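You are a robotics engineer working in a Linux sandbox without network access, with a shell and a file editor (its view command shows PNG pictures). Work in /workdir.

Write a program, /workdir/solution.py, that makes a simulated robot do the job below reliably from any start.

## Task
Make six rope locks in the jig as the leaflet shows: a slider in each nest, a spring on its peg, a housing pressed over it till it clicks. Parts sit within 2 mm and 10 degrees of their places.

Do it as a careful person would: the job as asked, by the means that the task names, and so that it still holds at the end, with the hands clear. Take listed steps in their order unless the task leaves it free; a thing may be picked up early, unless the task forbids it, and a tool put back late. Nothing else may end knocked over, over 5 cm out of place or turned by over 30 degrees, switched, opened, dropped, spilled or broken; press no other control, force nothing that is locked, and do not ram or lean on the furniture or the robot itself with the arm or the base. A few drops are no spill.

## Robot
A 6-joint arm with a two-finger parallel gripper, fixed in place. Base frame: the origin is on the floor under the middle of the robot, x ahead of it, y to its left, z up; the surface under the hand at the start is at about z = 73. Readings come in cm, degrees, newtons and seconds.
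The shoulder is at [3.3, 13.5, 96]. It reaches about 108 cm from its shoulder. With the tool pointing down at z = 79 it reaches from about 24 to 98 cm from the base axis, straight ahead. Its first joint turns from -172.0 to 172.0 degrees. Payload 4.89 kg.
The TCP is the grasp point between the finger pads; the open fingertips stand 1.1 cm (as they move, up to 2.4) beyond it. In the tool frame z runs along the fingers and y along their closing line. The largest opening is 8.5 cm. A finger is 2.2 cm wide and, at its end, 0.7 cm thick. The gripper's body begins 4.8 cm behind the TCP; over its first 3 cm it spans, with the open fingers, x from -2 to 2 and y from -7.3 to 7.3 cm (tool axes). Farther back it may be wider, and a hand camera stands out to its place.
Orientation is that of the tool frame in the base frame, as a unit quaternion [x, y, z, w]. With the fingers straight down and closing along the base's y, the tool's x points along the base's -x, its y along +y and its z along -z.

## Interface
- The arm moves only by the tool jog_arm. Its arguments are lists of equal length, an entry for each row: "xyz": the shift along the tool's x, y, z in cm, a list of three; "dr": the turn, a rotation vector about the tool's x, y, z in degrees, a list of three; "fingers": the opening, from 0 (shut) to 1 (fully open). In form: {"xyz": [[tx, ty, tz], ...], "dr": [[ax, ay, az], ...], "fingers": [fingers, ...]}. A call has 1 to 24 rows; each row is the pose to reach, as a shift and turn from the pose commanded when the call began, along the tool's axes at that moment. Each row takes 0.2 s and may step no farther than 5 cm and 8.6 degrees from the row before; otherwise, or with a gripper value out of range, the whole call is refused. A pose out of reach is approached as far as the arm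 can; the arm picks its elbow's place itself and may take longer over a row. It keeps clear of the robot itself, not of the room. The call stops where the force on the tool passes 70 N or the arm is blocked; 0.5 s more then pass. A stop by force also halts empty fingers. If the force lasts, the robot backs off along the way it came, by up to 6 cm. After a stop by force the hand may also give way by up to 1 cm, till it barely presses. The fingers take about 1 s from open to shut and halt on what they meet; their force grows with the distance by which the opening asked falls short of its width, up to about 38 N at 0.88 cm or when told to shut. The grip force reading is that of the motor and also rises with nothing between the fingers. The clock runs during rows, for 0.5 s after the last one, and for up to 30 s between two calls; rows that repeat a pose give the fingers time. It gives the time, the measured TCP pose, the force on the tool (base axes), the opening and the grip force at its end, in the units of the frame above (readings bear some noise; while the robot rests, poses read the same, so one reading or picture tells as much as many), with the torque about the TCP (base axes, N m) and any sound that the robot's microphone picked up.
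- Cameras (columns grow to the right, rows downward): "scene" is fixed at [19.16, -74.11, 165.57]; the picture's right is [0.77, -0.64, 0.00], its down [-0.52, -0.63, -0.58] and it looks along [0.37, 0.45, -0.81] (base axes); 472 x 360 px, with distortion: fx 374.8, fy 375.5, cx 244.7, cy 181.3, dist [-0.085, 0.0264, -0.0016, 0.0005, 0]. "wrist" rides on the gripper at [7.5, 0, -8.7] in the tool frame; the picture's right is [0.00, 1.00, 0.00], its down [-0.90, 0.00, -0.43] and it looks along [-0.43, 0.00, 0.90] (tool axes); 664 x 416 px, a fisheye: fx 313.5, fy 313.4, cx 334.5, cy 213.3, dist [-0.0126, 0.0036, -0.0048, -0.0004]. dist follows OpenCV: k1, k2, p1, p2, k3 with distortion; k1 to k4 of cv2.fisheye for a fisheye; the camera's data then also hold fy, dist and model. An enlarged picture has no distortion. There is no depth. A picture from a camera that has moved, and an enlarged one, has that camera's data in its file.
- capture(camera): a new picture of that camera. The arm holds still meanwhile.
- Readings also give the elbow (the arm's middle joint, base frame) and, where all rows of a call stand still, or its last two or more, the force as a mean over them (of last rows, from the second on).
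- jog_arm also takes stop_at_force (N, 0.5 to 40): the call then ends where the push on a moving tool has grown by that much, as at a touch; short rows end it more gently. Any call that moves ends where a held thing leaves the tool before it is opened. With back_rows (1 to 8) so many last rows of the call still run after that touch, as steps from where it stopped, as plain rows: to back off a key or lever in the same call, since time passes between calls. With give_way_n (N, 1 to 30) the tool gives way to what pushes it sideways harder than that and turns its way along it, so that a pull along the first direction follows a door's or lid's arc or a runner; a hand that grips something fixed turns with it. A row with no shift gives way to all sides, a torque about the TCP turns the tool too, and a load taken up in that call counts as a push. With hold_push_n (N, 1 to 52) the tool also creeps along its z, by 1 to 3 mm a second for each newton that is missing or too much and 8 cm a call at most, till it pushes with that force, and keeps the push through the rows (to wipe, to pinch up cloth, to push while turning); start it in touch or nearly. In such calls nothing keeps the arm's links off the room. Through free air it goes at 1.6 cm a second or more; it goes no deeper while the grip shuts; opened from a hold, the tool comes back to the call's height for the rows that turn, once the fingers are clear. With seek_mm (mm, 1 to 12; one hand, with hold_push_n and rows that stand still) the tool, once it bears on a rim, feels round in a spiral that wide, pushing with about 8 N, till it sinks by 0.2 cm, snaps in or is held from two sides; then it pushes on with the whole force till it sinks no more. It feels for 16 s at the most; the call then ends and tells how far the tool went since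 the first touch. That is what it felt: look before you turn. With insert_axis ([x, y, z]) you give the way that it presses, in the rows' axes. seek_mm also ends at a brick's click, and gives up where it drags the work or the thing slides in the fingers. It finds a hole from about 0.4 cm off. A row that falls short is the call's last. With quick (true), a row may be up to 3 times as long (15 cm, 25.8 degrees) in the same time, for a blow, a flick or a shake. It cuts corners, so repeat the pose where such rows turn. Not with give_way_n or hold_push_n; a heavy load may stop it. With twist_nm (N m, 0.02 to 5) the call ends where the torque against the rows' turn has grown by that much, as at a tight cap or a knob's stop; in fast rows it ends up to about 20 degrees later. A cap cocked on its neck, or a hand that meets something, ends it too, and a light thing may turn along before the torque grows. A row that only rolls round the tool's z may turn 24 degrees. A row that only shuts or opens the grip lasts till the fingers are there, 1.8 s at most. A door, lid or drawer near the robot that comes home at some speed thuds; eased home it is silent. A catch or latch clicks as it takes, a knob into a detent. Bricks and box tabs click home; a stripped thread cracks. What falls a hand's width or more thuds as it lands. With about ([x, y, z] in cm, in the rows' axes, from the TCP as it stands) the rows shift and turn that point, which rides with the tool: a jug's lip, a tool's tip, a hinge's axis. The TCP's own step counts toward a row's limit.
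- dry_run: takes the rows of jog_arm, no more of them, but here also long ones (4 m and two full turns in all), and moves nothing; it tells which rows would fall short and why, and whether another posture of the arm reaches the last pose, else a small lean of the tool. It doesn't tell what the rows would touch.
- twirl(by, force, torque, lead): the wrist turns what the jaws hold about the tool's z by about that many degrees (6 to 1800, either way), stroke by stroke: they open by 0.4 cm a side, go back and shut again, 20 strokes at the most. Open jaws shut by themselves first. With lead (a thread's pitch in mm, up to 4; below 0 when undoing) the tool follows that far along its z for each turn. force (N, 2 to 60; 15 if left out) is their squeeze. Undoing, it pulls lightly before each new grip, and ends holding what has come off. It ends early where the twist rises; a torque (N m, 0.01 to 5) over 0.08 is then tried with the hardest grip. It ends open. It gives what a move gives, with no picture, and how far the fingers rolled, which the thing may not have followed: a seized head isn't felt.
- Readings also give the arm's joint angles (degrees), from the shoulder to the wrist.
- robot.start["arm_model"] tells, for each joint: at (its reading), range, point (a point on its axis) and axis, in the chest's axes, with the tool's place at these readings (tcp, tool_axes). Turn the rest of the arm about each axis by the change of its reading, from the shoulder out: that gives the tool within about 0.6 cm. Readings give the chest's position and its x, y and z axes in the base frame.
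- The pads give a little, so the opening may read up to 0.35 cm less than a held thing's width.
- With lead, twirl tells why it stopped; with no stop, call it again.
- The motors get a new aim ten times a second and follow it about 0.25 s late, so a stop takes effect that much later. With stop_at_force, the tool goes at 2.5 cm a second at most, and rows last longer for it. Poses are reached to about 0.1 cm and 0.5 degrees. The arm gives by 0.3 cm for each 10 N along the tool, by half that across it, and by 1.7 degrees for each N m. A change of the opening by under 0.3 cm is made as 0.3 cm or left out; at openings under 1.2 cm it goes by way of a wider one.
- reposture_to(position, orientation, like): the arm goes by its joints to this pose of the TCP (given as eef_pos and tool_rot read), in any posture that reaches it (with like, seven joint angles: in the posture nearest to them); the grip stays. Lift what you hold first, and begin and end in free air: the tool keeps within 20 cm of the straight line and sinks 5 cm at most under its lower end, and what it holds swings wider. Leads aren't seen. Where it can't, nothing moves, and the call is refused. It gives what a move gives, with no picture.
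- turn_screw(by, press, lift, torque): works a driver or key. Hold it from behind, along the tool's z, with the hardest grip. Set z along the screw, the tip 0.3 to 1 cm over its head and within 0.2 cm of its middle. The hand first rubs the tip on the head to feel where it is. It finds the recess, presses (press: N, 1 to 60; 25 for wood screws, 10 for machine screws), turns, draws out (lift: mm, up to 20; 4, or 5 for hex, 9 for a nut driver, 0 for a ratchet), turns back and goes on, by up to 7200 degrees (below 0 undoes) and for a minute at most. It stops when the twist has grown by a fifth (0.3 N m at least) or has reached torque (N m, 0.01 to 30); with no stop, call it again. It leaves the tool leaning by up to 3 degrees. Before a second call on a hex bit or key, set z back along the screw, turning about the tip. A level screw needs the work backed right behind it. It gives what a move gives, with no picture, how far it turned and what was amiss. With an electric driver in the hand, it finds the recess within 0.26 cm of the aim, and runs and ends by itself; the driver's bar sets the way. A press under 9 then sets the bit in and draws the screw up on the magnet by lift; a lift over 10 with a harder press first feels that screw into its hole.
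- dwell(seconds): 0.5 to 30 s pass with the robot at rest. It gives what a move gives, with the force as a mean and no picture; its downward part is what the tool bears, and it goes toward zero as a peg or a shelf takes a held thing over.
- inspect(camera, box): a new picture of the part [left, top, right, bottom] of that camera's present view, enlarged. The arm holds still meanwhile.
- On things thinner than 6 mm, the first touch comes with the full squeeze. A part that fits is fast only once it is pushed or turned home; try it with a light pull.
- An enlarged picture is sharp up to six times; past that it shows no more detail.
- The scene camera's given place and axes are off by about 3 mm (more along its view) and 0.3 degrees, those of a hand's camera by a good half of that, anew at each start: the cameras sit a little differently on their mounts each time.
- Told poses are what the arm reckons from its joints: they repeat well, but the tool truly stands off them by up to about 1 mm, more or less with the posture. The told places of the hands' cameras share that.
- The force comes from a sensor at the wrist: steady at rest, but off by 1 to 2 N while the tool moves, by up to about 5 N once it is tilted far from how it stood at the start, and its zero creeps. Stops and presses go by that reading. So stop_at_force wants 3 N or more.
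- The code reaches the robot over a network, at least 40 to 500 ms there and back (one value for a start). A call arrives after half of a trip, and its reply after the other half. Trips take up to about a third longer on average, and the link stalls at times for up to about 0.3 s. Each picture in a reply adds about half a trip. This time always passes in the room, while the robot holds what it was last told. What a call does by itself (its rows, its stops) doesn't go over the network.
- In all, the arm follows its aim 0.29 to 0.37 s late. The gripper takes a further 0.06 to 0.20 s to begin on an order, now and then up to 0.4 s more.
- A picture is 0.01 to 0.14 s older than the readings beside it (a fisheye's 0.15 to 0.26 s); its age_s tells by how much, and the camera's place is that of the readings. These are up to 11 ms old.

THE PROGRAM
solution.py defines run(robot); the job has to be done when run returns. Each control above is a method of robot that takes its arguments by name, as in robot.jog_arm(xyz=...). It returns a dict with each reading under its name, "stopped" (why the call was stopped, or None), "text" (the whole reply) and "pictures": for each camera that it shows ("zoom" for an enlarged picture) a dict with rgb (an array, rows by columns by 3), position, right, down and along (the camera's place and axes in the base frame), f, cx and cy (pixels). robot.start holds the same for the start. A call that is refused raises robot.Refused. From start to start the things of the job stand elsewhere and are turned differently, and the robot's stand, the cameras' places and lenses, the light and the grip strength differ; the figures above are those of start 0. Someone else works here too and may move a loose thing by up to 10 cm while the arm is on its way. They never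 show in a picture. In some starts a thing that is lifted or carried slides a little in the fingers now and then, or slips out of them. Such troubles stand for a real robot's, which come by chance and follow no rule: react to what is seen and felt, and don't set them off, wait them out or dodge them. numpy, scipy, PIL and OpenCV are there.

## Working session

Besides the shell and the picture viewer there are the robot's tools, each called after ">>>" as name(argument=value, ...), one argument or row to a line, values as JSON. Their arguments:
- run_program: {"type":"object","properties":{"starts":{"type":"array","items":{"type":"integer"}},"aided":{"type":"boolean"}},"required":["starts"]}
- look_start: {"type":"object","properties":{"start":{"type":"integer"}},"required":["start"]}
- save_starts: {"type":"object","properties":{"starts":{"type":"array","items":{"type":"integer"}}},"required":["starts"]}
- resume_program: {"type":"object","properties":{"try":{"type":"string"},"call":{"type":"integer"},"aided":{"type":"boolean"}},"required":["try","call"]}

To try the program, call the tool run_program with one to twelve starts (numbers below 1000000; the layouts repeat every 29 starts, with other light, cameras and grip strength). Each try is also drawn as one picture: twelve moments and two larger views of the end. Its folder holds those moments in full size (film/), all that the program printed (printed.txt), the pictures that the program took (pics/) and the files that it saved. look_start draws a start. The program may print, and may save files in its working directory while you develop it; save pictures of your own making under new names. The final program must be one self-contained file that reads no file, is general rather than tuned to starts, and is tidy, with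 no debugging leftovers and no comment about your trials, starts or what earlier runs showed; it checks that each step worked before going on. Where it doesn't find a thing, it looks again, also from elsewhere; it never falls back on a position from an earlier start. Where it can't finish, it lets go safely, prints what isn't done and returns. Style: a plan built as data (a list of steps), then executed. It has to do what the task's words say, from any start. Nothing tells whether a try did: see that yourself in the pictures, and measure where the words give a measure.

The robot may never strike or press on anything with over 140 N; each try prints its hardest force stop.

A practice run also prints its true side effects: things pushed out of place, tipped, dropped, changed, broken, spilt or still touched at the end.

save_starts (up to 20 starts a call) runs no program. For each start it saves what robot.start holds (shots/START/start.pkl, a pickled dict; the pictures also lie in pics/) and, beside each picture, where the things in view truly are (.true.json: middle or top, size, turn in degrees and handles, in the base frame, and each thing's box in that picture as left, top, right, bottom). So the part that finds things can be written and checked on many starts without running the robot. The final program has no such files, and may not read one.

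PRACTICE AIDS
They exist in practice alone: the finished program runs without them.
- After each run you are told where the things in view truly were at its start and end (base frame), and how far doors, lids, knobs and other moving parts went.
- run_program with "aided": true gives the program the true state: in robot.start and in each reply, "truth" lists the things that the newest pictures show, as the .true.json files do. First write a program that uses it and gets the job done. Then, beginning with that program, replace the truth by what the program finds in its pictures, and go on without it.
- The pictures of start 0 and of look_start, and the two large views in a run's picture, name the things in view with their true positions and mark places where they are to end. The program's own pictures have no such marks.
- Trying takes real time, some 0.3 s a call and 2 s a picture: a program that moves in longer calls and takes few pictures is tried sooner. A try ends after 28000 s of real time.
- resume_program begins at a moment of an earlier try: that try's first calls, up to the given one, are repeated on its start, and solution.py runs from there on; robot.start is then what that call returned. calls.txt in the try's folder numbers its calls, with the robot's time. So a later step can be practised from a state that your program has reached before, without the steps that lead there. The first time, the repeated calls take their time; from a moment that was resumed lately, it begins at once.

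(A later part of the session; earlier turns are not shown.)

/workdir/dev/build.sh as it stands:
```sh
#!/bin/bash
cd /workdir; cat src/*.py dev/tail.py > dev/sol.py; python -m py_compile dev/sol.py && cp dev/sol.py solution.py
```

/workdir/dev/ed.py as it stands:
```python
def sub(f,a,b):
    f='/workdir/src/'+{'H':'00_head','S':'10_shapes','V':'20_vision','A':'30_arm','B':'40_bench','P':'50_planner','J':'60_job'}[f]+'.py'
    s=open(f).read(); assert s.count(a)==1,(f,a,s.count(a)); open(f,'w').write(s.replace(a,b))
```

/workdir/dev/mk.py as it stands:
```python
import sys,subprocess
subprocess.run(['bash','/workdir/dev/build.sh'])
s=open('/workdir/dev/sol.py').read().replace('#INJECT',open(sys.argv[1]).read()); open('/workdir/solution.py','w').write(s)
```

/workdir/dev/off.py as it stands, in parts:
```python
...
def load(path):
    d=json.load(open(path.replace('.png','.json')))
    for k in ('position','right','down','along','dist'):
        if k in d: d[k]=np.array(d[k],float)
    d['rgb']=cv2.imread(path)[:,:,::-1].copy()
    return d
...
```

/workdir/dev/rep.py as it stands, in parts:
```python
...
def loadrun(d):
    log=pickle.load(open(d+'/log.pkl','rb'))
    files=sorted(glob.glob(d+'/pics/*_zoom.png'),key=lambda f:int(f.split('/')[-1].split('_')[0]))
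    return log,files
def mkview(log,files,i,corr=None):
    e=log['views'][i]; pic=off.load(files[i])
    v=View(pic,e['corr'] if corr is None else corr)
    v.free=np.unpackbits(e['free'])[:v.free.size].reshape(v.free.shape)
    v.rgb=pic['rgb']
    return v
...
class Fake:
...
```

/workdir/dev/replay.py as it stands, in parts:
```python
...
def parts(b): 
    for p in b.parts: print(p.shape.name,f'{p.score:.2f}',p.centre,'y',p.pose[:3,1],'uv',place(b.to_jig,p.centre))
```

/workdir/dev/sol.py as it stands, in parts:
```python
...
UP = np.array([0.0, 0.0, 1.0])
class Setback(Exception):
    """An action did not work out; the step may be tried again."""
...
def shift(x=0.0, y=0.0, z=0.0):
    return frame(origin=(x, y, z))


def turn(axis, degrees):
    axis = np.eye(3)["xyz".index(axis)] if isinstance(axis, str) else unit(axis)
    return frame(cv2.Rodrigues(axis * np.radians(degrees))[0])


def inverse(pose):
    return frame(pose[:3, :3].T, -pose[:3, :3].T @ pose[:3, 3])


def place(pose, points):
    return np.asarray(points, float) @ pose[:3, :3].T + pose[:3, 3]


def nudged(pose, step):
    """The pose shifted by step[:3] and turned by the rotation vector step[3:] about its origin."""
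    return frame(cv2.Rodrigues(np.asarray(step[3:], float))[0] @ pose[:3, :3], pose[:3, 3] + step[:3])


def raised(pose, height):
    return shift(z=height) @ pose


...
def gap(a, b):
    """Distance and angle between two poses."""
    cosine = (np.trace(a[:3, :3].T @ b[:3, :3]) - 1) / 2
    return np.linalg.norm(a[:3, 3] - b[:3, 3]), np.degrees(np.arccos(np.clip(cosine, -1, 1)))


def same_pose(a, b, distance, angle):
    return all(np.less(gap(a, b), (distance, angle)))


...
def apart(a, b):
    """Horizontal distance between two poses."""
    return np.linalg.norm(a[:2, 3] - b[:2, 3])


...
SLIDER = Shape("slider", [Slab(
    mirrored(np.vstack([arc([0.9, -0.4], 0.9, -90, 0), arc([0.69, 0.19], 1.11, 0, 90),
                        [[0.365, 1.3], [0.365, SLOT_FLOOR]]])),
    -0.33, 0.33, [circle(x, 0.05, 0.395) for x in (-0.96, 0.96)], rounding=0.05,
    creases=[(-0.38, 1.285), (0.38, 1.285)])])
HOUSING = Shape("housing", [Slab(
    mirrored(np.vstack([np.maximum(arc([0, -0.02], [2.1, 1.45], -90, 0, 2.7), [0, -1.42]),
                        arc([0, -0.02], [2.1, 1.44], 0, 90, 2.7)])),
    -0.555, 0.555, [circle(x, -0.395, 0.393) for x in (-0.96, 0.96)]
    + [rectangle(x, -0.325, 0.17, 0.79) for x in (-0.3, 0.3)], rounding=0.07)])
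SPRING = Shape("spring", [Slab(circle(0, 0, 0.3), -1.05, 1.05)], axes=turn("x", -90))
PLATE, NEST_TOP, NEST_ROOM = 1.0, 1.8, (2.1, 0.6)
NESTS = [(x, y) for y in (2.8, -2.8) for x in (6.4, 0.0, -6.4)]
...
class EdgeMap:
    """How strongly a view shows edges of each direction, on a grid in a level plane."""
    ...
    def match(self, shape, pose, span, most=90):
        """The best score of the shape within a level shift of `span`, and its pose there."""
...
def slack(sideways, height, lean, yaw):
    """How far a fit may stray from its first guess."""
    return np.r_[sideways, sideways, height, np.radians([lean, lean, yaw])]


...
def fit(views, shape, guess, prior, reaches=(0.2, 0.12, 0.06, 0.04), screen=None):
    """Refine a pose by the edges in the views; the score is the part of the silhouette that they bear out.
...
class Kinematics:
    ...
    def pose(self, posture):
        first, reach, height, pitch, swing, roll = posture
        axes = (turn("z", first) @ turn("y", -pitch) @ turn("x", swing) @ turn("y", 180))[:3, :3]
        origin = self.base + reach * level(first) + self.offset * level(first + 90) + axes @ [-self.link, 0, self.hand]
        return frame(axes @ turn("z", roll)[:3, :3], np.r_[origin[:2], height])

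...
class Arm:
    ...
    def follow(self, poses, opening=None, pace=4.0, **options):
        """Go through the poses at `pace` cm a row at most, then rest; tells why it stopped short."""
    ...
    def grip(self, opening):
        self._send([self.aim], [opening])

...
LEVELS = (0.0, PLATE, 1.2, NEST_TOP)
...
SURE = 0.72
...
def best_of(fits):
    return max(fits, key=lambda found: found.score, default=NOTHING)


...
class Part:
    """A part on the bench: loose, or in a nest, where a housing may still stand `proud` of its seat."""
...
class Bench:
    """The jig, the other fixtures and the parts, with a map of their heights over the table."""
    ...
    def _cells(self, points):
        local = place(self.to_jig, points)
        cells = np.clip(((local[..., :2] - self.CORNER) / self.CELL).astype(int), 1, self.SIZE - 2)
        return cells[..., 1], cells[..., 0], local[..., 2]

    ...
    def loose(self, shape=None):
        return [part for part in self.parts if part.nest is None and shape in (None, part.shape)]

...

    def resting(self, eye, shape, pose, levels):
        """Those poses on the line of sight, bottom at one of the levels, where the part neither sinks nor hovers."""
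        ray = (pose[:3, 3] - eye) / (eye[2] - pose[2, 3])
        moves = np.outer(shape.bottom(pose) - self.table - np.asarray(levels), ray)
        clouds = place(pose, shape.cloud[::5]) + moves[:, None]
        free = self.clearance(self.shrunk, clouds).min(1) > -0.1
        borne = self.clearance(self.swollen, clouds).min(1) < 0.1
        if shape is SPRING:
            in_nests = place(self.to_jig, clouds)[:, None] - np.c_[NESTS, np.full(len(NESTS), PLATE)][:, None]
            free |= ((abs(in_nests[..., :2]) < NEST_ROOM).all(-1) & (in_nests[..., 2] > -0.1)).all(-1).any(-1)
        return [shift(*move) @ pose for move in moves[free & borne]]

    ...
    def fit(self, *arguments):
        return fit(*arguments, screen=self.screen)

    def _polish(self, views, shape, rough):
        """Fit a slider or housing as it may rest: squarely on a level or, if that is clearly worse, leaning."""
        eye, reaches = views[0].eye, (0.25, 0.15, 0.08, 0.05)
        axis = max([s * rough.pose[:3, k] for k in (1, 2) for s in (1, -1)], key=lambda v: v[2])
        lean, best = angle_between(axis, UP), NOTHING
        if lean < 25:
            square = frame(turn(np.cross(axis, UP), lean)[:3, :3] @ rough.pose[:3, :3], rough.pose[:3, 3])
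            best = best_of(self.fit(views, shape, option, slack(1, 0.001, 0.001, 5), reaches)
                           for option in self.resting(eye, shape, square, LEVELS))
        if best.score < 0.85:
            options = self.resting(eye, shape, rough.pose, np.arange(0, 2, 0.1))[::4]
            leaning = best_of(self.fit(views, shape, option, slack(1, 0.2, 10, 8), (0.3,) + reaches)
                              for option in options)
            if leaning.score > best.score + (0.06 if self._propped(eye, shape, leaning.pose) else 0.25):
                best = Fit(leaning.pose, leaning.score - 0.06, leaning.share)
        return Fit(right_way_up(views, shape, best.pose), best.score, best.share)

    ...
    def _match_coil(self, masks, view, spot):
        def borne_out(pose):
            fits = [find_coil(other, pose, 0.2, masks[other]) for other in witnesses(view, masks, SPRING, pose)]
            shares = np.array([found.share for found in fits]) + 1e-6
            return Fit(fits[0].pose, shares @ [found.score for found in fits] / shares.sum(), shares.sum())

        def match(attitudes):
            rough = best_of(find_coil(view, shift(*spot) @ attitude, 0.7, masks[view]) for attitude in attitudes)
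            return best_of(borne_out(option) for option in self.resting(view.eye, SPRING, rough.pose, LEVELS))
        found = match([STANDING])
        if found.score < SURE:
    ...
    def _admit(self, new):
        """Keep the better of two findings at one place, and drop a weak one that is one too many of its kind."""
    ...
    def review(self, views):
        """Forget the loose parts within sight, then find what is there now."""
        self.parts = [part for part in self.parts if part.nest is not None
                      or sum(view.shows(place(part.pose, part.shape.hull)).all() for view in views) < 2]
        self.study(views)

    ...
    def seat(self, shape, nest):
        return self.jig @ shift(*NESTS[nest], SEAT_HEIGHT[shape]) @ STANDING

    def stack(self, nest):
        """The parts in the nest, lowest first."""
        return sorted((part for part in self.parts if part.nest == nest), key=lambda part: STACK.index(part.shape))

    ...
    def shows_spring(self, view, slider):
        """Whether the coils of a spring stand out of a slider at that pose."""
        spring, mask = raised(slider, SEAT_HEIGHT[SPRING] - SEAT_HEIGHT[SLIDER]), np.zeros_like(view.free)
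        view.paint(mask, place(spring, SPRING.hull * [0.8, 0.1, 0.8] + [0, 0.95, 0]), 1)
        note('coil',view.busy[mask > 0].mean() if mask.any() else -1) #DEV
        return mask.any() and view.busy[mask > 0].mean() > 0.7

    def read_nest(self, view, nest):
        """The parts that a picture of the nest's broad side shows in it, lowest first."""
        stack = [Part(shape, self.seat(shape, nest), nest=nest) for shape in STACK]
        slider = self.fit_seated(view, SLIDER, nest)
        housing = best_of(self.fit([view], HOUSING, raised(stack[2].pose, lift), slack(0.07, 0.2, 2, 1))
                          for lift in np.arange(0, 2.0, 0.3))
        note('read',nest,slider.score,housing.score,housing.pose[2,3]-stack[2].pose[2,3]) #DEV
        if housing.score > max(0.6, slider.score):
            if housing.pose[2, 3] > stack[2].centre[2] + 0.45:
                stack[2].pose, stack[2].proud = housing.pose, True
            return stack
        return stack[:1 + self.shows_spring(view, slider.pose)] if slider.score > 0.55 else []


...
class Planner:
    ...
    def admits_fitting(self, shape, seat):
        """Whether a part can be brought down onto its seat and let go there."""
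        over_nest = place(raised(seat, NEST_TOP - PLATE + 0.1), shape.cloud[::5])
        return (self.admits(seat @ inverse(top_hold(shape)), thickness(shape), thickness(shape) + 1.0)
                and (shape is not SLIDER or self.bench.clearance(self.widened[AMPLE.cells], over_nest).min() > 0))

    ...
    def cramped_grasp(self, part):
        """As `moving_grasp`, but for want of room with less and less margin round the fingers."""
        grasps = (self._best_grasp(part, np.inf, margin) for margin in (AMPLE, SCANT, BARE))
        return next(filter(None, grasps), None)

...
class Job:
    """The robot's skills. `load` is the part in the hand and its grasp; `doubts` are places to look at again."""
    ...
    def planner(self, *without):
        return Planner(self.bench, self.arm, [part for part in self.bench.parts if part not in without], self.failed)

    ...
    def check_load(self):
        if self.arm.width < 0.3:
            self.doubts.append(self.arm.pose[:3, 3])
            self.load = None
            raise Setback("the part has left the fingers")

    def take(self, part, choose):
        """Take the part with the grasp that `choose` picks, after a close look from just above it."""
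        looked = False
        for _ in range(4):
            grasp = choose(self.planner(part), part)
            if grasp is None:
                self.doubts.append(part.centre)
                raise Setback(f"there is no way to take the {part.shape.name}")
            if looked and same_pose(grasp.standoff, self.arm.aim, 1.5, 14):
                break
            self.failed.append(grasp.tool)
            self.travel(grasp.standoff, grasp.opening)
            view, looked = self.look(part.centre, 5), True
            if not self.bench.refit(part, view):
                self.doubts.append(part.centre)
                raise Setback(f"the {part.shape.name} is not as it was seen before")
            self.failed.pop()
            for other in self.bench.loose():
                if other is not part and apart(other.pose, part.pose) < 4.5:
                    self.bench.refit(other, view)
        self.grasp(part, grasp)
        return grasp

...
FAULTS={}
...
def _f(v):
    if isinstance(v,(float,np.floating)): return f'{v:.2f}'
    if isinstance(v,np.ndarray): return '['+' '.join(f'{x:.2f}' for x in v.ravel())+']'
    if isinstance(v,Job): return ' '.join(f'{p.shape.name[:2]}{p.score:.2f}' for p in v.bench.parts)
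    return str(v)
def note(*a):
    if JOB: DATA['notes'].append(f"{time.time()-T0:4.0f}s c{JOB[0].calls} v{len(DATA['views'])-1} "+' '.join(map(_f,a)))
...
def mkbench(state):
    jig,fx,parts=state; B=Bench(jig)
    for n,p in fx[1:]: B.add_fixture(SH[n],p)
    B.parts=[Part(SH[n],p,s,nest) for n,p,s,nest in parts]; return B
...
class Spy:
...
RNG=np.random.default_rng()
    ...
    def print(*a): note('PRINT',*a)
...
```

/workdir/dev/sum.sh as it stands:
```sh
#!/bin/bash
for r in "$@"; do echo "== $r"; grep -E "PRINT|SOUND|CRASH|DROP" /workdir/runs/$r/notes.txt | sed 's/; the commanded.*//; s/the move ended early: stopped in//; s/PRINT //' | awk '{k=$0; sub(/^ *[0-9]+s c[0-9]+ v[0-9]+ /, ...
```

View /workdir/dev/o.png

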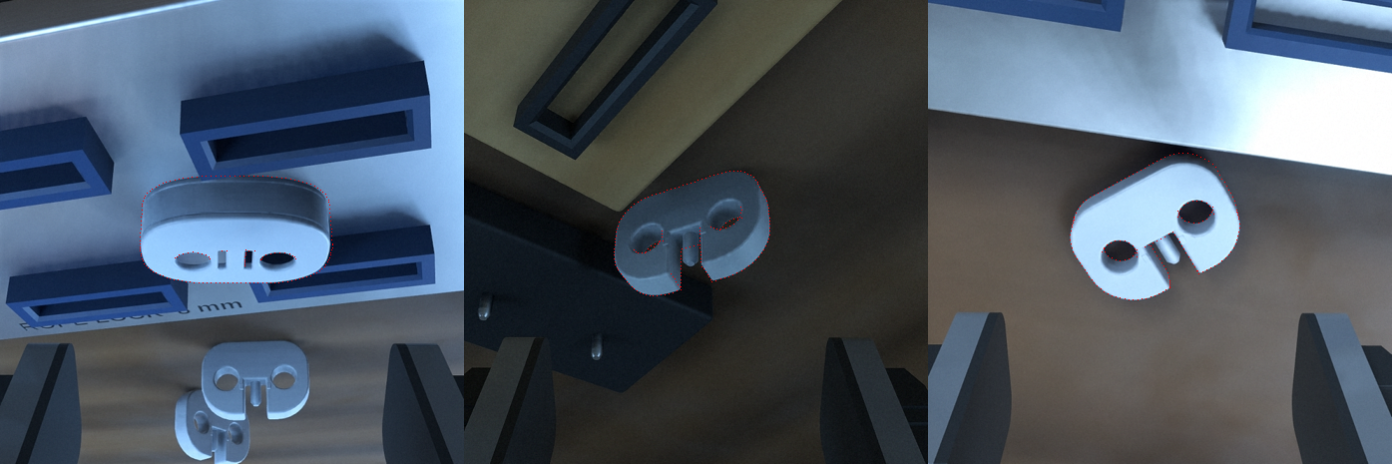

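```bash
cd /workdir/dev && cat > e.py <<'EOF'
from ed import sub
sub('B','''    def resting(self, eye, shape, pose, levels):
''','''    def levels(self, pose):
        """The heights of the level surfaces round about the pose."""
        row, column, _ = self._cells(pose[:3, 3])
        near = self.ground[max(row - 20, 0):row + 21, max(column - 20, 0):column + 21]
        return [height for height in LEVELS if (abs(near - height) < 0.05).any()]

    def resting(self, eye, shape, pose, levels):
''')
sub('B','''        if shape is SPRING:
            in_nests = place(self.to_jig, clouds)[:, None] - np.c_[NESTS, np.full(len(NESTS), PLATE)][:, None]
            free |= ((abs(in_nests[..., :2]) < NEST_ROOM).all(-1) & (in_nests[..., 2] > -0.1)).all(-1).any(-1)
''','''        if shape is not HOUSING:
            from_nests = place(self.to_jig, clouds)[:, None] - np.c_[NESTS, np.zeros(len(NESTS))][:, None]
            inside = (abs(from_nests[..., :2]) < NEST_ROOM).all(-1) & (from_nests[..., 2] > PLATE - 0.1)
            free |= ((inside | (from_nests[..., 2] > NEST_TOP)).all(-1) & inside.any(-1)).any(-1)
''')
sub('B','self.resting(eye, shape, square, LEVELS))','self.resting(eye, shape, square, self.levels(square)))')
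sub('B','''            return best_of(borne_out(option) for option in self.resting(view.eye, SPRING, rough.pose, LEVELS))
''','''            return best_of(map(borne_out, self.resting(view.eye, SPRING, rough.pose, self.levels(rough.pose))))
''')
sub('J','''            if grasp is None:
                self.doubts.append(part.centre)
                raise Setback(f"there is no way to take the {part.shape.name}")
''','''            if grasp is None:
                self.distrust(part, f"there is no way to take the {part.shape.name}")
''')
sub('J','''                self.doubts.append(part.centre)
                raise Setback(f"the {part.shape.name} is not as it was seen before")
''','''                self.distrust(part, f"the {part.shape.name} is not as it was seen before")
''')
sub('J','''    def take(self, part, choose):
''','''    def distrust(self, part, reason):
        """Forget a loose part and break off, to look for it afresh."""
        self.bench.parts.remove(part)
        self.doubts.append(part.centre)
        raise Setback(reason)

    def take(self, part, choose):
''')
EOF
python e.py && bash build.sh && cat > q.py <<'EOF'
from rep import *
log,files=loadrun('/workdir/runs/037_start77')
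oc=Bench._consider
def c(self,part,least,view,masks):
    if apart(part.pose,self.seat(SLIDER,3))<2.5: print('  cons',part.shape.name,round(part.score,2),part.centre,part.pose[2,:3])
    oc(self,part,least,view,masks)
Bench._consider=c
S=mkbench(log['views'][36]['state']).seat(SLIDER,3)
ids=[i for i,w in enumerate(log['views']) if w['tag']=='tour' and np.linalg.norm(w['point'][:2]-S[:2,3])<3.5 and i>30]; print(ids)
for k in (0,2,4):
    b=mkbench(log['views'][ids[k]]['state']); print(ids[k]); b.review([mkview(log,files,i) for i in ids[k:k+2]])
EOF
python q.py
```

```text
[36, 37, 60, 61, 83, 84, 106, 107, 129, 130, 152, 153, 175, 176, 198, 199, 221, 222, 244, 245]
36
  cons spring 0.4 [ 65.24 -38.7   74.96] [0. 1. 0.]
  cons spring 0.1 [ 64.32 -40.29  75.76] [0. 1. 0.]
  cons spring 0.32 [ 64.87 -38.94  75.76] [0. 1. 0.]
  cons spring 0.13 [ 64.22 -40.31  75.76] [0. 1. 0.]
60
83
  cons spring 0.15 [ 64.46 -39.86  75.76] [0. 1. 0.]
  cons spring 0.23 [ 64.89 -41.99  75.76] [0. 1. 0.]
```

```bash
cd /workdir/dev && cat > e.py <<'EOF'
from ed import sub
sub('B','''    def read_nest(self, view, nest):
''','''    def _find_stray(self, view, nest, least):
        """Add a slider that lies in the nest askew or upside down; tells whether the picture shows one."""
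        seat = self.seat(SLIDER, nest)
        edges, fits = EdgeMap(view, seat[2, 3], 0.1), []
        for roll in range(0, 360, 10):
            rough = edges.match(SLIDER, raised(seat, 0.5) @ turn("z", roll), 1.5)[1]
            ray = rough[:3, 3] - view.eye
            in_line = shift(*ray * ((seat - rough)[:3, 3] @ seat[:3, 2]) / (ray @ seat[:3, 2])) @ rough
            fits.append(self.fit([view], SLIDER, in_line, slack(0.05, 0.3, 5, 1), (0.25, 0.15, 0.1, 0.06, 0.04)))
        found = best_of(found for found in fits if found.share > 0.5)
        note('stray',found.score,least,gap(found.pose,seat)) #DEV
        if found.score < least or same_pose(found.pose, seat, 0.35, 6):
            return False
        self._admit(Part(SLIDER, found.pose, found.score))
        return True

    def read_nest(self, view, nest):
''')
sub('B','''        return stack[:1 + self.shows_spring(view, slider.pose)] if slider.score > 0.55 else []
''','''        if slider.score < SURE and self._find_stray(view, nest, max(0.65, slider.score + 0.1)):
            return []
        return stack[:1 + self.shows_spring(view, slider.pose)] if slider.score > 0.55 else []
''')
EOF
python e.py && bash build.sh && cat > q.py <<'EOF'
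from rep import *
import sol
sol.note=lambda *a: a[0]=='stray' and print('  ',*[sol._f(np.array(x)) for x in a[1:]])
log,files=loadrun('/workdir/runs/037_start77'); job=Job(Fake(77))
ids=[i for i,w in enumerate(log['views']) if w['tag']=='audit']; print(ids)
for i in ids[:2]+ids[-8:]:
    w=log['views'][i]; job.bench=b=mkbench(w['state']); n=min(range(6),key=lambda n:np.linalg.norm(b.seat(SPRING,n)[:3,3]-w['point']))
    t=time.time(); r=b.read_nest(mkview(log,files,i),n); print(i,n,len(r),round(time.time()-t,1))
    for p in b.loose(SLIDER):
        if apart(p.pose,b.seat(SLIDER,n))<2:
            g=job.planner(p).cramped_grasp(p); print('    ',(inverse(b.seat(SLIDER,n))@p.pose)[:3,3],p.pose[2,:3],g and (g.width,g.attitude[2,1],g.tool[:3,2]), job.planner().admits_fitting(SLIDER,b.seat(SLIDER,n)))
EOF
python q.py; cat inject.py
```

```text
[38, 62, 85, 108, 131, 154, 177, 200, 223, 246, 264, 307, 308, 309, 310, 311, 312]
   [0.95] [0.65] [0.34 164.14]
38 3 0 0.4
     [ 0.28  0.19 -0.01] [-0.27 -0.96 -0.02] (np.float64(3.6000000000000005), np.float64(0.0), array([ 0.48, -0.04, -0.88])) False
   [0.93] [0.65] [0.10 179.54]
62 3 0 0.4
     [-0.1   0.    0.01] [ 0.01 -1.   -0.02] (np.float64(3.6), np.float64(0.0), array([ 0.57,  0.01, -0.82])) False
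   [0.93] [0.65] [0.05 178.89]
246 3 0 0.4
     [-0.02  0.03 -0.04] [ 0.02 -1.   -0.01] (np.float64(3.600000000000001), np.float64(0.0), array([ 0.57,  0.02, -0.82])) False
264 1 1 0.1
307 0 3 0.1
308 1 3 0.1
309 2 3 0.1
   [0.91] [0.65] [0.08 178.71]
310 3 0 0.4
     [-0.03  0.07 -0.02] [ 0.02 -1.   -0.02] (np.float64(3.6000000000000005), np.float64(0.0), array([ 0.57,  0.02, -0.82])) False
311 4 3 0.1
312 5 3 0.1
"""inject.py run 'step' [extra.py] : writes solution.py that resumes at that step; prints the call"""
import sys,pickle,base64,numpy as np,subprocess
subprocess.run(['bash','/workdir/dev/build.sh'])
run,step=sys.argv[1:3]
log=pickle.load(open(f'/workdir/runs/{run}/log.pkl','rb'))
st=[s for s in log['states'] if s['step']==step][0]
start=pickle.load(open(f"/workdir/shots/{int(run.split('start')[1])%29}/start.pkl",'rb'))
start={k:v for k,v in start.items() if k!='truth'}
sh={k:p['rgb'].shape for k,p in start['pictures'].items()}
for p in start['pictures'].values(): p['rgb']=None
code=f"RESUME=pickle.loads(base64.b64decode({base64.b64encode(pickle.dumps(dict(st,start=start)))!r}))\nfor k,v in {sh}.items(): RESUME['start']['pictures'][k]['rgb']=np.zeros(v,np.uint8)\n"
if len(sys.argv)>3: code+=open(sys.argv[3]).read()
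s=open('/workdir/dev/sol.py').read().replace('#INJECT',code)
open('/workdir/solution.py','w').write(s); print('call',st['call'])
```

```bash
cd /workdir/dev && echo "FAULTS.update(stop='fit spring 1')" > x.py && python inject.py 037_start77 'fit slider 4' x.py
```

```text
call 127
```

>>> resume_program(
  try="037_start77",
  call=148,
  aided=true,
)

```text
start 77: the program ran to its end; ended at 904 s after 220 calls; force stops 0; side effects: none; picture: runs/038_start77/film.png
truly, at the start (base frame, cm): rope lock slider middle [74.9, -75.3, 74.3], turned -137.0 degrees; rope lock slider middle [53.3, -50.5, 74.3], turned -6.0 degrees; rope lock slider middle [84.1, -59.5, 74.3], turned 148.0 degrees; rope lock slider middle [58.7, -77.5, 74.3], turned 89.0 degrees; rope lock slider middle [63.7, -64.8, 73.3], turned 17.0 degrees; rope lock slider middle [51.3, -42.4, 74.3], turned 58.0 degrees; rope lock housing middle [76.1, -5.9, 73.6], turned -8.0 degrees; rope lock housing middle [67.6, -40.6, 74.6], turned -77.0 degrees; rope lock housing middle [82.1, -40.5, 73.6], turned 1.0 degrees; rope lock housing middle [62.2, -36.3, 74.6], turned 60.0 degrees; rope lock housing middle [68.3, -12.3, 74.3], turned -75.0 degrees; rope lock housing middle [74.3, 2.3, 73.6], turned 53.0 degrees
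truly, at the end (base frame, cm): rope lock slider middle [65.2, -34.0, 75.3], turned 90.0 degrees; rope lock slider middle [70.8, -34.0, 75.3], turned -90.0 degrees; rope lock slider middle [70.8, -27.5, 75.3], turned 90.0 degrees; rope lock slider middle [65.2, -40.4, 75.3], turned -90.0 degrees; rope lock slider middle [65.2, -27.6, 75.3], turned -90.0 degrees; rope lock slider middle [70.8, -40.4, 75.3], turned -90.0 degrees; rope lock housing middle [76.1, -5.9, 73.6], turned -8.0 degrees; rope lock housing middle [56.8, -29.9, 73.6], turned -120.0 degrees; rope lock housing middle [82.1, -40.5, 73.6], turned 1.0 degrees; rope lock housing middle [57.0, -37.9, 73.6], turned 90.0 degrees; rope lock housing middle [68.3, -12.3, 74.3], turned -75.0 degrees; rope lock housing middle [74.3, 2.3, 73.6], turned 53.0 degrees; housing rack middle [59.3, -10.6, 73.9], turned -100.0 degrees; rope lock leaflet middle [96.1, -34.2, 86.3], turned -89.0 degrees; slider rack middle [68.0, -55.6, 73.9], turned -85.0 degrees
338 MB; 4 setbacks;  400s c219 v50 PRINT Not fitted: spring 1, spring 2, spring 3, spring 4, spring 5, spring 6, housing 1, housin
```

```bash
cd /workdir/dev && d=$(ls ../runs | tail -1) && grep -vE "refit|seat|hold" ../runs/$d/notes.txt | cut -c1-110
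```

```text
   1s c0 v-1 step fit slider 4
   4s c2 v0 PRINT fit slider 4: the slider is not as it was seen before
 121s c43 v18 grip slider 0.65 0.66 [-0.07 -0.01 -0.05]
 134s c48 v18 set slider -0.02
 140s c55 v19 grip slider 0.65 0.66 [0.05 -0.02 -0.01]
 150s c61 v21 PRINT fit slider 4: the move ended early: stopped in row 7: the force on the tool changed by as 
 157s c65 v21 set slider 0.01
 176s c77 v26 read 3 0.34 0.17 1.97
 176s c77 v26 stray 0.92 0.65 (np.float64(0.08921026697270715), np.float64(179.4602027265773))
 184s c82 v27 grip slider 3.60 3.60 [0.02 -0.01 -0.04]
 192s c86 v27 set slider 0.03
 200s c93 v28 grip slider 0.68 0.66 [-0.03 0.04 0.04]
 213s c100 v30 ins slider 0.00 0.00 0.02 [0.01 -0.00] [-0.10 1.30 2.90]
 216s c103 v31 verify slider 0.96 0.95 [-0.00 0.00 0.02]
 216s c103 v31 step fit slider 5
 223s c108 v32 grip slider 3.60 3.60 [0.01 0.05 -0.01]
 226s c110 v32 PRINT fit slider 5: the move ended early: stopped in row 9: the held thing left the tool; the c
 248s c120 v35 grip slider 3.60 3.60 [-0.04 -0.05 -0.05]
 255s c124 v35 set slider -0.03
 266s c133 v36 grip slider 3.55 3.60 [0.02 0.04 -0.05]
 276s c138 v36 set slider -0.03
 283s c145 v37 grip slider 0.65 0.66 [0.05 0.04 -0.02]
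 294s c152 v39 ins slider 0.00 0.00 -0.00 [0.01 0.02] [-0.10 0.80 3.00]
 297s c155 v40 verify slider 0.93 0.95 [0.03 0.00 0.02]
 297s c155 v40 step fit slider 6
 309s c160 v41 grip slider 3.67 3.70 [0.02 -0.03 -0.01]
 316s c164 v41 set slider 0.00
 327s c172 v42 grip slider 3.55 3.60 [0.00 0.00 -0.04]
 332s c174 v42 PRINT fit slider 6: the move ended early: stopped in row 18: the held thing left the tool; the 
 352s c184 v45 grip slider 3.60 3.60 [0.01 0.06 0.01]
 363s c189 v45 set slider 0.01
 370s c196 v46 grip slider 3.60 3.60 [0.00 0.02 0.03]
 377s c200 v46 set slider -0.01
 385s c207 v47 grip slider 0.68 0.66 [0.02 0.04 -0.00]
 396s c214 v49 ins slider 0.00 0.00 -0.03 [-0.01 -0.04] [0.20 1.30 2.10]
 398s c217 v50 verify slider 0.96 0.95 [-0.00 0.00 -0.00]
 400s c219 v50 PRINT Not fitted: spring 1, spring 2, spring 3, spring 4, spring 5, spring 6, housing 1, housin
```

```bash
cd /workdir/dev && cat > x_nest.py <<'EOF'
_ch=Job.check_hold
def check_hold(self):
    if RNG.random()<FAULTS['nest'][self.load[0].shape.name]:
        part,g=self.load; w=self.arm.width
        p=self.arm.aim@g.hold; n=min(range(6),key=lambda n:apart(self.bench.seat(SLIDER,n),p)); seat=self.bench.seat(SLIDER,n)
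        d=seat[:3,:3]@[RNG.normal(0,.6),0,RNG.normal(0,.3)]; r=seat[:3,:3]@np.radians([RNG.normal(0,5),RNG.normal(0,6),RNG.uniform(-20,20)])
        self.arm.follow([nudged(p,np.r_[d+0.3*UP,r])@inverse(g.hold)],pace=0.5)
        note('DROP',part.shape.name,n)
        self.arm.grip(w+0.8); self.arm.follow([raised(self.arm.aim,2.5)]); self.arm.grip(0.0); self.check_load()
    return _ch(self)
Job.check_hold=check_hold
FAULTS['nest']=dict(slider=.35,spring=.45,housing=.45)
attempt.__defaults__=(7,)
_att=attempt
def attempt(job,step):
    ok=_att(job,step)
    if not ok: FAULTS['stopped']=1
    return ok
EOF
python mk.py x_nest.py
```

```text
(no output)
```

>>> run_program(
  starts=[98,96,87,88,95],
  aided=true,
)

```text
start 98: the program ran to its end; ended at 1845 s after 727 calls; force stops 0; side effects: none; picture: runs/039_start98/film.png
truly, at the start (base frame, cm): rope lock slider middle [66.9, -28.2, 74.3], turned -68.0 degrees; rope lock spring middle [43.2, -31.6, 74.0], turned -118.0 degrees; rope lock slider middle [70.7, -67.2, 74.3], turned 60.0 degrees; rope lock slider middle [70.7, -27.3, 74.3], turned -106.0 degrees; rope lock spring middle [45.1, -50.4, 74.0], turned -103.0 degrees; rope lock slider middle [52.6, -57.0, 75.5], turned -164.0 degrees; rope lock slider middle [71.3, -54.7, 74.3], turned -103.0 degrees; rope lock spring middle [44.1, -39.6, 74.0], turned 16.0 degrees; rope lock slider middle [58.0, -26.9, 75.3], turned -97.0 degrees; rope lock housing middle [40.9, -11.0, 73.6], turned 74.0 degrees; rope lock housing middle [40.1, 0.4, 73.6], turned 4.0 degrees; rope lock housing middle [72.0, -6.1, 73.6], turned -108.0 degrees; rope lock housing middle [45.3, -21.0, 73.6], turned -161.0 degrees; rope lock housing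 middle [70.4, -20.5, 73.6], turned 126.0 degrees; rope lock housing middle [66.8, -10.0, 74.4], turned 88.0 degrees; housing rack middle [58.0, -6.5, 73.9], turned -90.0 degrees
truly, at the end (base frame, cm): rope lock slider middle [55.2, -35.5, 75.3], turned 90.0 degrees; rope lock slider middle [55.2, -22.6, 75.3], turned 90.0 degrees; rope lock slider middle [60.8, -22.6, 75.3], turned -90.0 degrees; rope lock slider middle [55.2, -29.1, 75.3], turned -90.0 degrees; rope lock housing middle [60.8, -29.1, 76.3], turned -90.0 degrees; rope lock housing middle [60.8, -23.5, 76.4], turned -91.0 degrees; rope lock housing middle [72.0, -6.1, 73.6], turned -108.0 degrees; rope lock housing middle [60.8, -35.5, 76.3], turned 90.0 degrees; rope lock housing middle [70.4, -20.5, 73.6], turned 126.0 degrees; rope lock housing middle [66.8, -10.0, 74.4], turned 88.0 degrees; housing rack middle [58.0, -6.5, 73.9], turned -90.0 degrees
425 MB; 8 setbacks; 1402s c727 v184 PRINT Not fitted: slider 3, spring 3, housing 3, housing 4, housing 5, housing 6

start 96: the program ran to its end; ended at 943 s after 420 calls; force stops 0; side effects: none; picture: runs/039_start96/film.png
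truly, at the start (base frame, cm): rope lock slider middle [55.2, -34.4, 74.3], turned 100.0 degrees; rope lock spring middle [47.8, -60.5, 74.0], turned -142.0 degrees; rope lock slider middle [68.6, -32.0, 75.3], turned -141.0 degrees; rope lock slider middle [50.2, -68.1, 74.3], turned -94.0 degrees; rope lock slider middle [51.1, -46.6, 74.3], turned 73.0 degrees; rope lock slider middle [54.1, -26.0, 74.3], turned -41.0 degrees; rope lock slider middle [50.3, -37.6, 74.3], turned -154.0 degrees; rope lock housing middle [42.6, -21.3, 73.6], turned -71.0 degrees; rope lock housing middle [72.9, -17.5, 73.6], turned 133.0 degrees; rope lock housing middle [61.0, 7.5, 73.6], turned -69.0 degrees; rope lock housing middle [74.3, -10.3, 73.6], turned -112.0 degrees; rope lock housing middle [73.6, -24.5, 73.6], turned -113.0 degrees; rope lock housing middle [46.2, -30.9, 73.6], turned -109.0 degrees; housing rack middle [63.0, -6.5, 73.9], turned -90.0 degrees
truly, at the end (base frame, cm): rope lock slider middle [60.2, -35.3, 75.3], turned 90.0 degrees; rope lock spring middle [66.6, -43.4, 73.3], turned 173.0 degrees; rope lock slider middle [65.8, -29.0, 75.3], turned 90.0 degrees; rope lock spring middle [64.2, -32.0, 74.3], turned -133.0 degrees; rope lock slider middle [60.2, -29.0, 75.3], turned 90.0 degrees; rope lock spring middle [78.9, -70.2, 74.0], turned 2.0 degrees; rope lock slider middle [65.8, -22.6, 75.3], turned 90.0 degrees; rope lock spring middle [70.3, -35.1, 73.3], turned -128.0 degrees; rope lock slider middle [65.8, -35.5, 75.3], turned -90.0 degrees; rope lock spring middle [62.5, -36.6, 74.3], turned -114.0 degrees; rope lock slider middle [60.2, -22.6, 75.3], turned 90.0 degrees; rope lock spring middle [70.3, -44.1, 73.3], turned -124.0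 degrees; rope lock housing middle [42.6, -21.3, 73.6], turned -71.0 degrees; rope lock housing middle [52.0, -24.9, 73.6], turned -120.0 degrees; rope lock housing middle [61.0, 7.5, 73.6], turned -69.0 degrees; rope lock housing middle [74.3, -10.3, 73.6], turned -112.0 degrees
392 MB; 11 setbacks;  756s c420 v101 PRINT Not fitted: spring 1, spring 2, spring 3, spring 4, spring 5, spring 6, housing 1, housi

start 87: the program ran to its end; ended at 1466 s after 649 calls; force stops 0; side effects: none; picture: runs/039_start87/film.png
truly, at the start (base frame, cm): rope lock slider middle [65.4, -39.1, 73.3], turned -71.0 degrees; rope lock spring middle [43.0, -34.1, 74.0], turned 56.0 degrees; rope lock slider middle [67.9, -48.6, 74.3], turned -104.0 degrees; rope lock spring middle [43.2, -59.1, 74.0], turned 8.0 degrees; rope lock slider middle [55.3, -25.9, 75.3], turned -32.0 degrees; rope lock spring middle [60.3, -71.0, 74.0], turned -112.0 degrees; rope lock slider middle [54.4, -32.7, 75.3], turned 2.0 degrees; rope lock spring middle [49.2, -60.4, 74.0], turned -168.0 degrees; rope lock slider middle [60.6, -16.9, 75.3], turned -102.0 degrees; rope lock slider middle [59.8, -45.4, 75.5], turned 61.0 degrees; rope lock spring middle [67.8, -57.6, 74.0], turned -40.0 degrees; rope lock housing middle [58.5, -9.7, 74.8], turned 71.0 degrees; rope lock housing middle [47.1, -13.5, 73.6], turned 71.0 degrees; rope lock housing middle [40.6, -17.8, 73.6], turned -11.0 degrees; rope lock housing middle [68.7, -34.8, 73.6], turned 121.0 degrees; rope lock housing middle [59.7, 9.0, 73.6], turned 39.0 degrees
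truly, at the end (base frame, cm): rope lock slider middle [55.2, -22.6, 75.3], turned -90.0 degrees; rope lock slider middle [60.8, -22.6, 75.3], turned -90.0 degrees; rope lock spring middle [55.2, -22.6, 76.4], turned -116.0 degrees; rope lock spring middle [60.8, -22.6, 76.4], turned -73.0 degrees; rope lock housing middle [55.2, -22.6, 76.3], turned 90.0 degrees; rope lock housing middle [55.2, -29.0, 76.3], turned 90.0 degrees; rope lock housing middle [60.8, -22.6, 76.3], turned -90.0 degrees; rope lock housing middle [55.2, -35.4, 76.3], turned -90.0 degrees; rope lock housing middle [60.8, -29.1, 76.3], turned -90.0 degrees; rope lock housing middle [60.8, -35.4, 76.3], turned 90.0 degrees; slider rack middle [58.0, -51.5, 73.9], turned -90.0 degrees; housing rack middle [61.3, -5.9, 73.9], turned -89.0 degrees; rope lock leaflet middle [83.7, -29.4, 86.3], turned -90.0 degrees; spring rack middle [58.0, -64.0, 73.9], turned -90.0 degrees
394 MB; 5 setbacks; 1151s c649 v136 PRINT Six rope locks are assembled.

start 88: the program ran to its end; ended at 613 s after 244 calls; force stops 0; side effects: none; picture: runs/039_start88/film.png
truly, at the start (base frame, cm): rope lock slider middle [63.2, -25.2, 75.3], turned -122.0 degrees; rope lock slider middle [46.9, -55.8, 74.3], turned 7.0 degrees; rope lock slider middle [74.8, -33.8, 74.3], turned -58.0 degrees; rope lock slider middle [60.8, -32.4, 75.3], turned -178.0 degrees; rope lock slider middle [50.3, -52.3, 74.3], turned -40.0 degrees; rope lock slider middle [60.4, -56.4, 75.5], turned 94.0 degrees; rope lock housing middle [48.5, -30.1, 73.6], turned 25.0 degrees; rope lock housing middle [68.3, 2.4, 73.6], turned -92.0 degrees; rope lock housing middle [63.2, 9.9, 73.6], turned -90.0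 degrees; rope lock housing middle [72.5, -18.2, 73.6], turned -145.0 degrees; rope lock housing middle [39.4, -24.1, 73.6], turned 83.0 degrees; rope lock housing middle [76.5, -3.8, 73.6], turned 41.0 degrees
truly, at the end (base frame, cm): rope lock slider middle [70.4, -18.5, 73.9], turned 113.0 degrees; rope lock spring middle [57.2, -66.7, 74.0], turned 71.0 degrees; rope lock slider middle [46.9, -55.8, 74.3], turned 7.0 degrees; rope lock spring middle [77.8, -67.2, 74.0], turned -71.0 degrees; rope lock slider middle [65.8, -35.4, 75.3], turned -90.0 degrees; rope lock spring middle [53.5, -37.0, 74.0], turned -157.0 degrees; rope lock slider middle [65.7, -29.1, 75.1], turned -49.0 degrees; rope lock spring middle [61.6, -68.9, 74.0], turned 174.0 degrees; rope lock slider middle [50.3, -52.3, 74.3], turned -40.0 degrees; rope lock slider middle [48.0, -21.0, 74.3], turned -30.0 degrees; rope lock spring middle [78.8, -57.5, 74.0], turned -148.0 degrees; rope lock housing middle [48.5, -30.1, 73.6], turned 25.0 degrees; rope lock housing middle [68.3, 2.4, 73.6], turned -92.0 degrees; rope lock housing middle [63.2, 9.9, 73.6], turned -90.0 degrees; rope lock housing middle [73.4, -17.8, 73.6], turned -146.0 degrees; rope lock housing middle [39.4, -24.1, 73.6], turned 83.0 degrees
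408 MB; 8 setbacks;  512s c244 v71 PRINT Not fitted: slider 2, slider 3, slider 4, slider 5, slider 6, spring 1, spring 2, spring

start 95: the program ran to its end; ended at 1770 s after 770 calls; force stops 0; side effects: none; picture: runs/039_start95/film.png
truly, at the start (base frame, cm): rope lock slider middle [66.2, -39.4, 75.3], turned 31.0 degrees; rope lock spring middle [65.6, -70.0, 74.0], turned 61.0 degrees; rope lock slider middle [54.4, -50.5, 74.3], turned -15.0 degrees; rope lock slider middle [59.9, -55.6, 75.5], turned 73.0 degrees; rope lock slider middle [78.3, -41.6, 74.3], turned 106.0 degrees; rope lock spring middle [62.3, -72.8, 74.0], turned -97.0 degrees; rope lock slider middle [82.7, -48.4, 74.3], turned 92.0 degrees; rope lock slider middle [73.3, -25.5, 75.3], turned 135.0 degrees; rope lock housing middle [58.7, -7.0, 74.4], turned -91.0 degrees; rope lock housing middle [48.7, -12.1, 73.6], turned 54.0 degrees; rope lock housing middle [67.6, -27.1, 74.6], turned -101.0 degrees; rope lock housing middle [78.3, -30.4, 73.6], turned 54.0 degrees; rope lock housing middle [56.1, -28.9, 73.6], turned -89.0 degrees; rope lock housing middle [75.9, 3.2, 73.6], turned 21.0 degrees; housing rack middle [67.6, -7.2, 73.9], turned -92.0 degrees
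truly, at the end (base frame, cm): rope lock slider middle [65.2, -29.0, 75.3], turned 90.0 degrees; rope lock spring middle [70.8, -22.6, 76.4], turned 129.0 degrees; rope lock slider middle [65.2, -35.4, 75.3], turned -90.0 degrees; rope lock spring middle [70.8, -29.0, 76.4], turned 67.0 degrees; rope lock slider middle [70.8, -22.6, 75.3], turned -90.0 degrees; rope lock spring middle [67.3, -15.7, 73.3], turned 62.0 degrees; rope lock slider middle [70.8, -35.3, 75.3], turned 90.0 degrees; rope lock spring middle [65.2, -35.4, 76.4], turned -74.0 degrees; rope lock slider middle [65.2, -22.6, 75.3], turned -90.0 degrees; rope lock spring middle [65.3, -29.0, 76.4], turned -65.0 degrees; rope lock slider middle [70.8, -29.0, 75.3], turned 90.0 degrees; rope lock spring middle [70.8, -35.4, 76.4], turned 129.0 degrees; rope lock housing middle [58.7, -7.0, 74.4], turned -91.0 degrees; rope lock housing middle [48.7, -12.1, 73.6], turned 54.0 degrees; rope lock housing middle [53.0, -45.0, 73.6], turned -151.0 degrees; rope lock housing middle [53.0, -21.1, 73.6], turned 30.0 degrees
400 MB; 21 setbacks; 1410s c770 v183 PRINT Not fitted: spring 6, housing 1, housing 2, housing 3, housing 4, housing 5, housing 6
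```

```bash
cd /workdir/dev && for s in 98 96 87 88 95; do echo "== $s drops: $(grep DROP ../runs/039_start$s/notes.txt | awk '{printf "%s@%s ",substr($5,1,2),$3}')"; N=200 bash sum.sh 039_start$s | grep -vE "==|DROP|has left the fingers" | cut -c1-110 | head -14; done
```

```text
== 98 drops: sl@v22 sl@v32 sl@v55 sp@v76 sp@v85 sp@v108 ho@v130 
1397s c725 v184 fit housing 3: no loose slider is in sight
1402s c727 v184 Not fitted: slider 3, spring 3, housing 3, housing 4, housing 5, housing 6
== 96 drops: sl@v19 sl@v26 sl@v31 sl@v46 sp@v71 sp@v76 sp@v81 sp@v86 sp@v92 sp@v101 
 699s c388 v96 fit spring 1: the fingers did not close on the spring
 756s c420 v101 Not fitted: spring 1, spring 2, spring 3, spring 4, spring 5, spring 6, housing 1, housing 2, 
== 87 drops: sl@v41 sp@v60 ho@v85 ho@v103 ho@v116 
1151s c649 v136 Six rope locks are assembled.
== 88 drops: sl@v27 sl@v32 
 204s c65 v19 clear the jig:  row 10: the held thing left the tool
 426s c196 v53 fit slider 2: the slider does not go on
 462s c214 v59 fit slider 2: the slider is not as it was seen before
      x3 more
 512s c244 v71 Not fitted: slider 2, slider 3, slider 4, slider 5, slider 6, spring 1, spring 2, spring 3, spr
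== 95 drops: sl@v25 sl@v34 sl@v39 sl@v45 sl@v61 sl@v72 sp@v113 sp@v119 sp@v128 sp@v156 
 495s c257 v65 fit slider 4: the slider is not as it was seen before
 590s c318 v81 fit slider 4: the slider is not as it was seen before
 708s c395 v95 fit slider 6:  row 12: the held thing left the tool
 903s c524 v123 fit spring 3:  row 8: the held thing left the tool
 996s c581 v135 fit spring 4:  row 9: the held thing left the tool
1238s c721 v164 fit spring 6: the spring is not as it was seen before
1281s c739 v172 fit spring 6: there is no way to take the spring
      x4 more
1410s c770 v183 Not fitted: spring 6, housing 1, housing 2, housing 3, housing 4, housing 5, housing 6
```

```bash
cd /workdir/dev && awk '{c=substr($3,2)+0} c>=130 && c<=140' ../runs/039_start98/notes.txt | cut -c1-100; awk '{c=substr($3,2)+0} c>=56 && c<=66' ../runs/039_start88/notes.txt | cut -c1-100; awk '{c=substr($3,2)+0} c>=156 && c<=166' ../runs/039_start95/notes.txt | cut -c1-100; cat > q.py <<'EOF'
from rep import *
ims=[]
for run,ids in (('039_start98',(131,133)),('039_start88',(33,59)),('039_start95',(164,166))):
    log,files=loadrun('/workdir/runs/'+run)
    ims.append(np.vstack([cv2.resize(cv2.imread(files[i]),(420,420),interpolation=cv2.INTER_AREA) for i in ids]))
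cv2.imwrite('o.png',np.hstack(ims))
EOF
python q.py
```

```text
1184s c611 v130 seat housing 0.91 0.94 [0.08 -0.00 -0.03]
1184s c611 v130 coil 1.00
1188s c613 v130 DROP housing 2
1190s c616 v130 PRINT fit housing 3: the part has left the fingers
1200s c622 v133 read 2 0.26 0.26 0.22
1200s c622 v133 stray 0.40 0.65 (np.float64(0.6190918893730498), np.float64(118.28456084723638))
1203s c624 v134 read 2 0.24 0.31 0.13
1203s c624 v134 stray 0.42 0.65 (np.float64(0.6126837046761593), np.float64(155.80999378464125))
1206s c626 v135 read 2 0.32 0.30 0.27
1206s c626 v135 stray 0.38 0.65 (np.float64(0.7972754703259313), np.float64(157.06031338243406))
 456s c212 v58 read 1 0.20 0.09 -0.07
 456s c212 v58 stray 0.71 0.65 (np.float64(0.3025492827981097), np.float64(139.32696505548137))
 462s c214 v59 refit slider 0.17 0.65 0.85
 462s c214 v59 PRINT fit slider 2: the slider is not as it was seen before
 472s c221 v62 read 1 0.21 0.12 -0.08
 472s c221 v62 stray 0.71 0.65 (np.float64(0.3045431673132901), np.float64(139.01506180934328))
 477s c223 v63 refit slider 0.28 0.63 0.10
 477s c223 v63 PRINT fit slider 2: the slider is not as it was seen before
 489s c231 v66 read 1 0.20 0.13 -0.07
 490s c231 v66 stray 0.69 0.65 (np.float64(0.2606313022206106), np.float64(139.1271548179947))
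1162s c689 v156 seat spring 0.82 0.67 [0.03 0.00 0.02]
1165s c691 v156 DROP spring 5
1167s c694 v156 PRINT fit spring 6: the part has left the fingers
1177s c700 v159 read 5 0.82 0.25 0.30
1177s c700 v159 coil 0.00
1194s c703 v160 refit spring 0.62 1.00 0.25
1202s c705 v161 refit spring 0.71 1.00 0.19
1211s c707 v162 refit spring 0.65 1.00 0.05
1221s c709 v163 refit spring 0.62 1.00 0.23
1225s c712 v163 grip spring 1.59 2.10 [0.13 0.01 0.08]
1230s c716 v163 set spring -0.10
1238s c721 v164 refit spring 0.00 1.00 0.30
1238s c721 v164 PRINT fit spring 6: the spring is not as it was seen before
```

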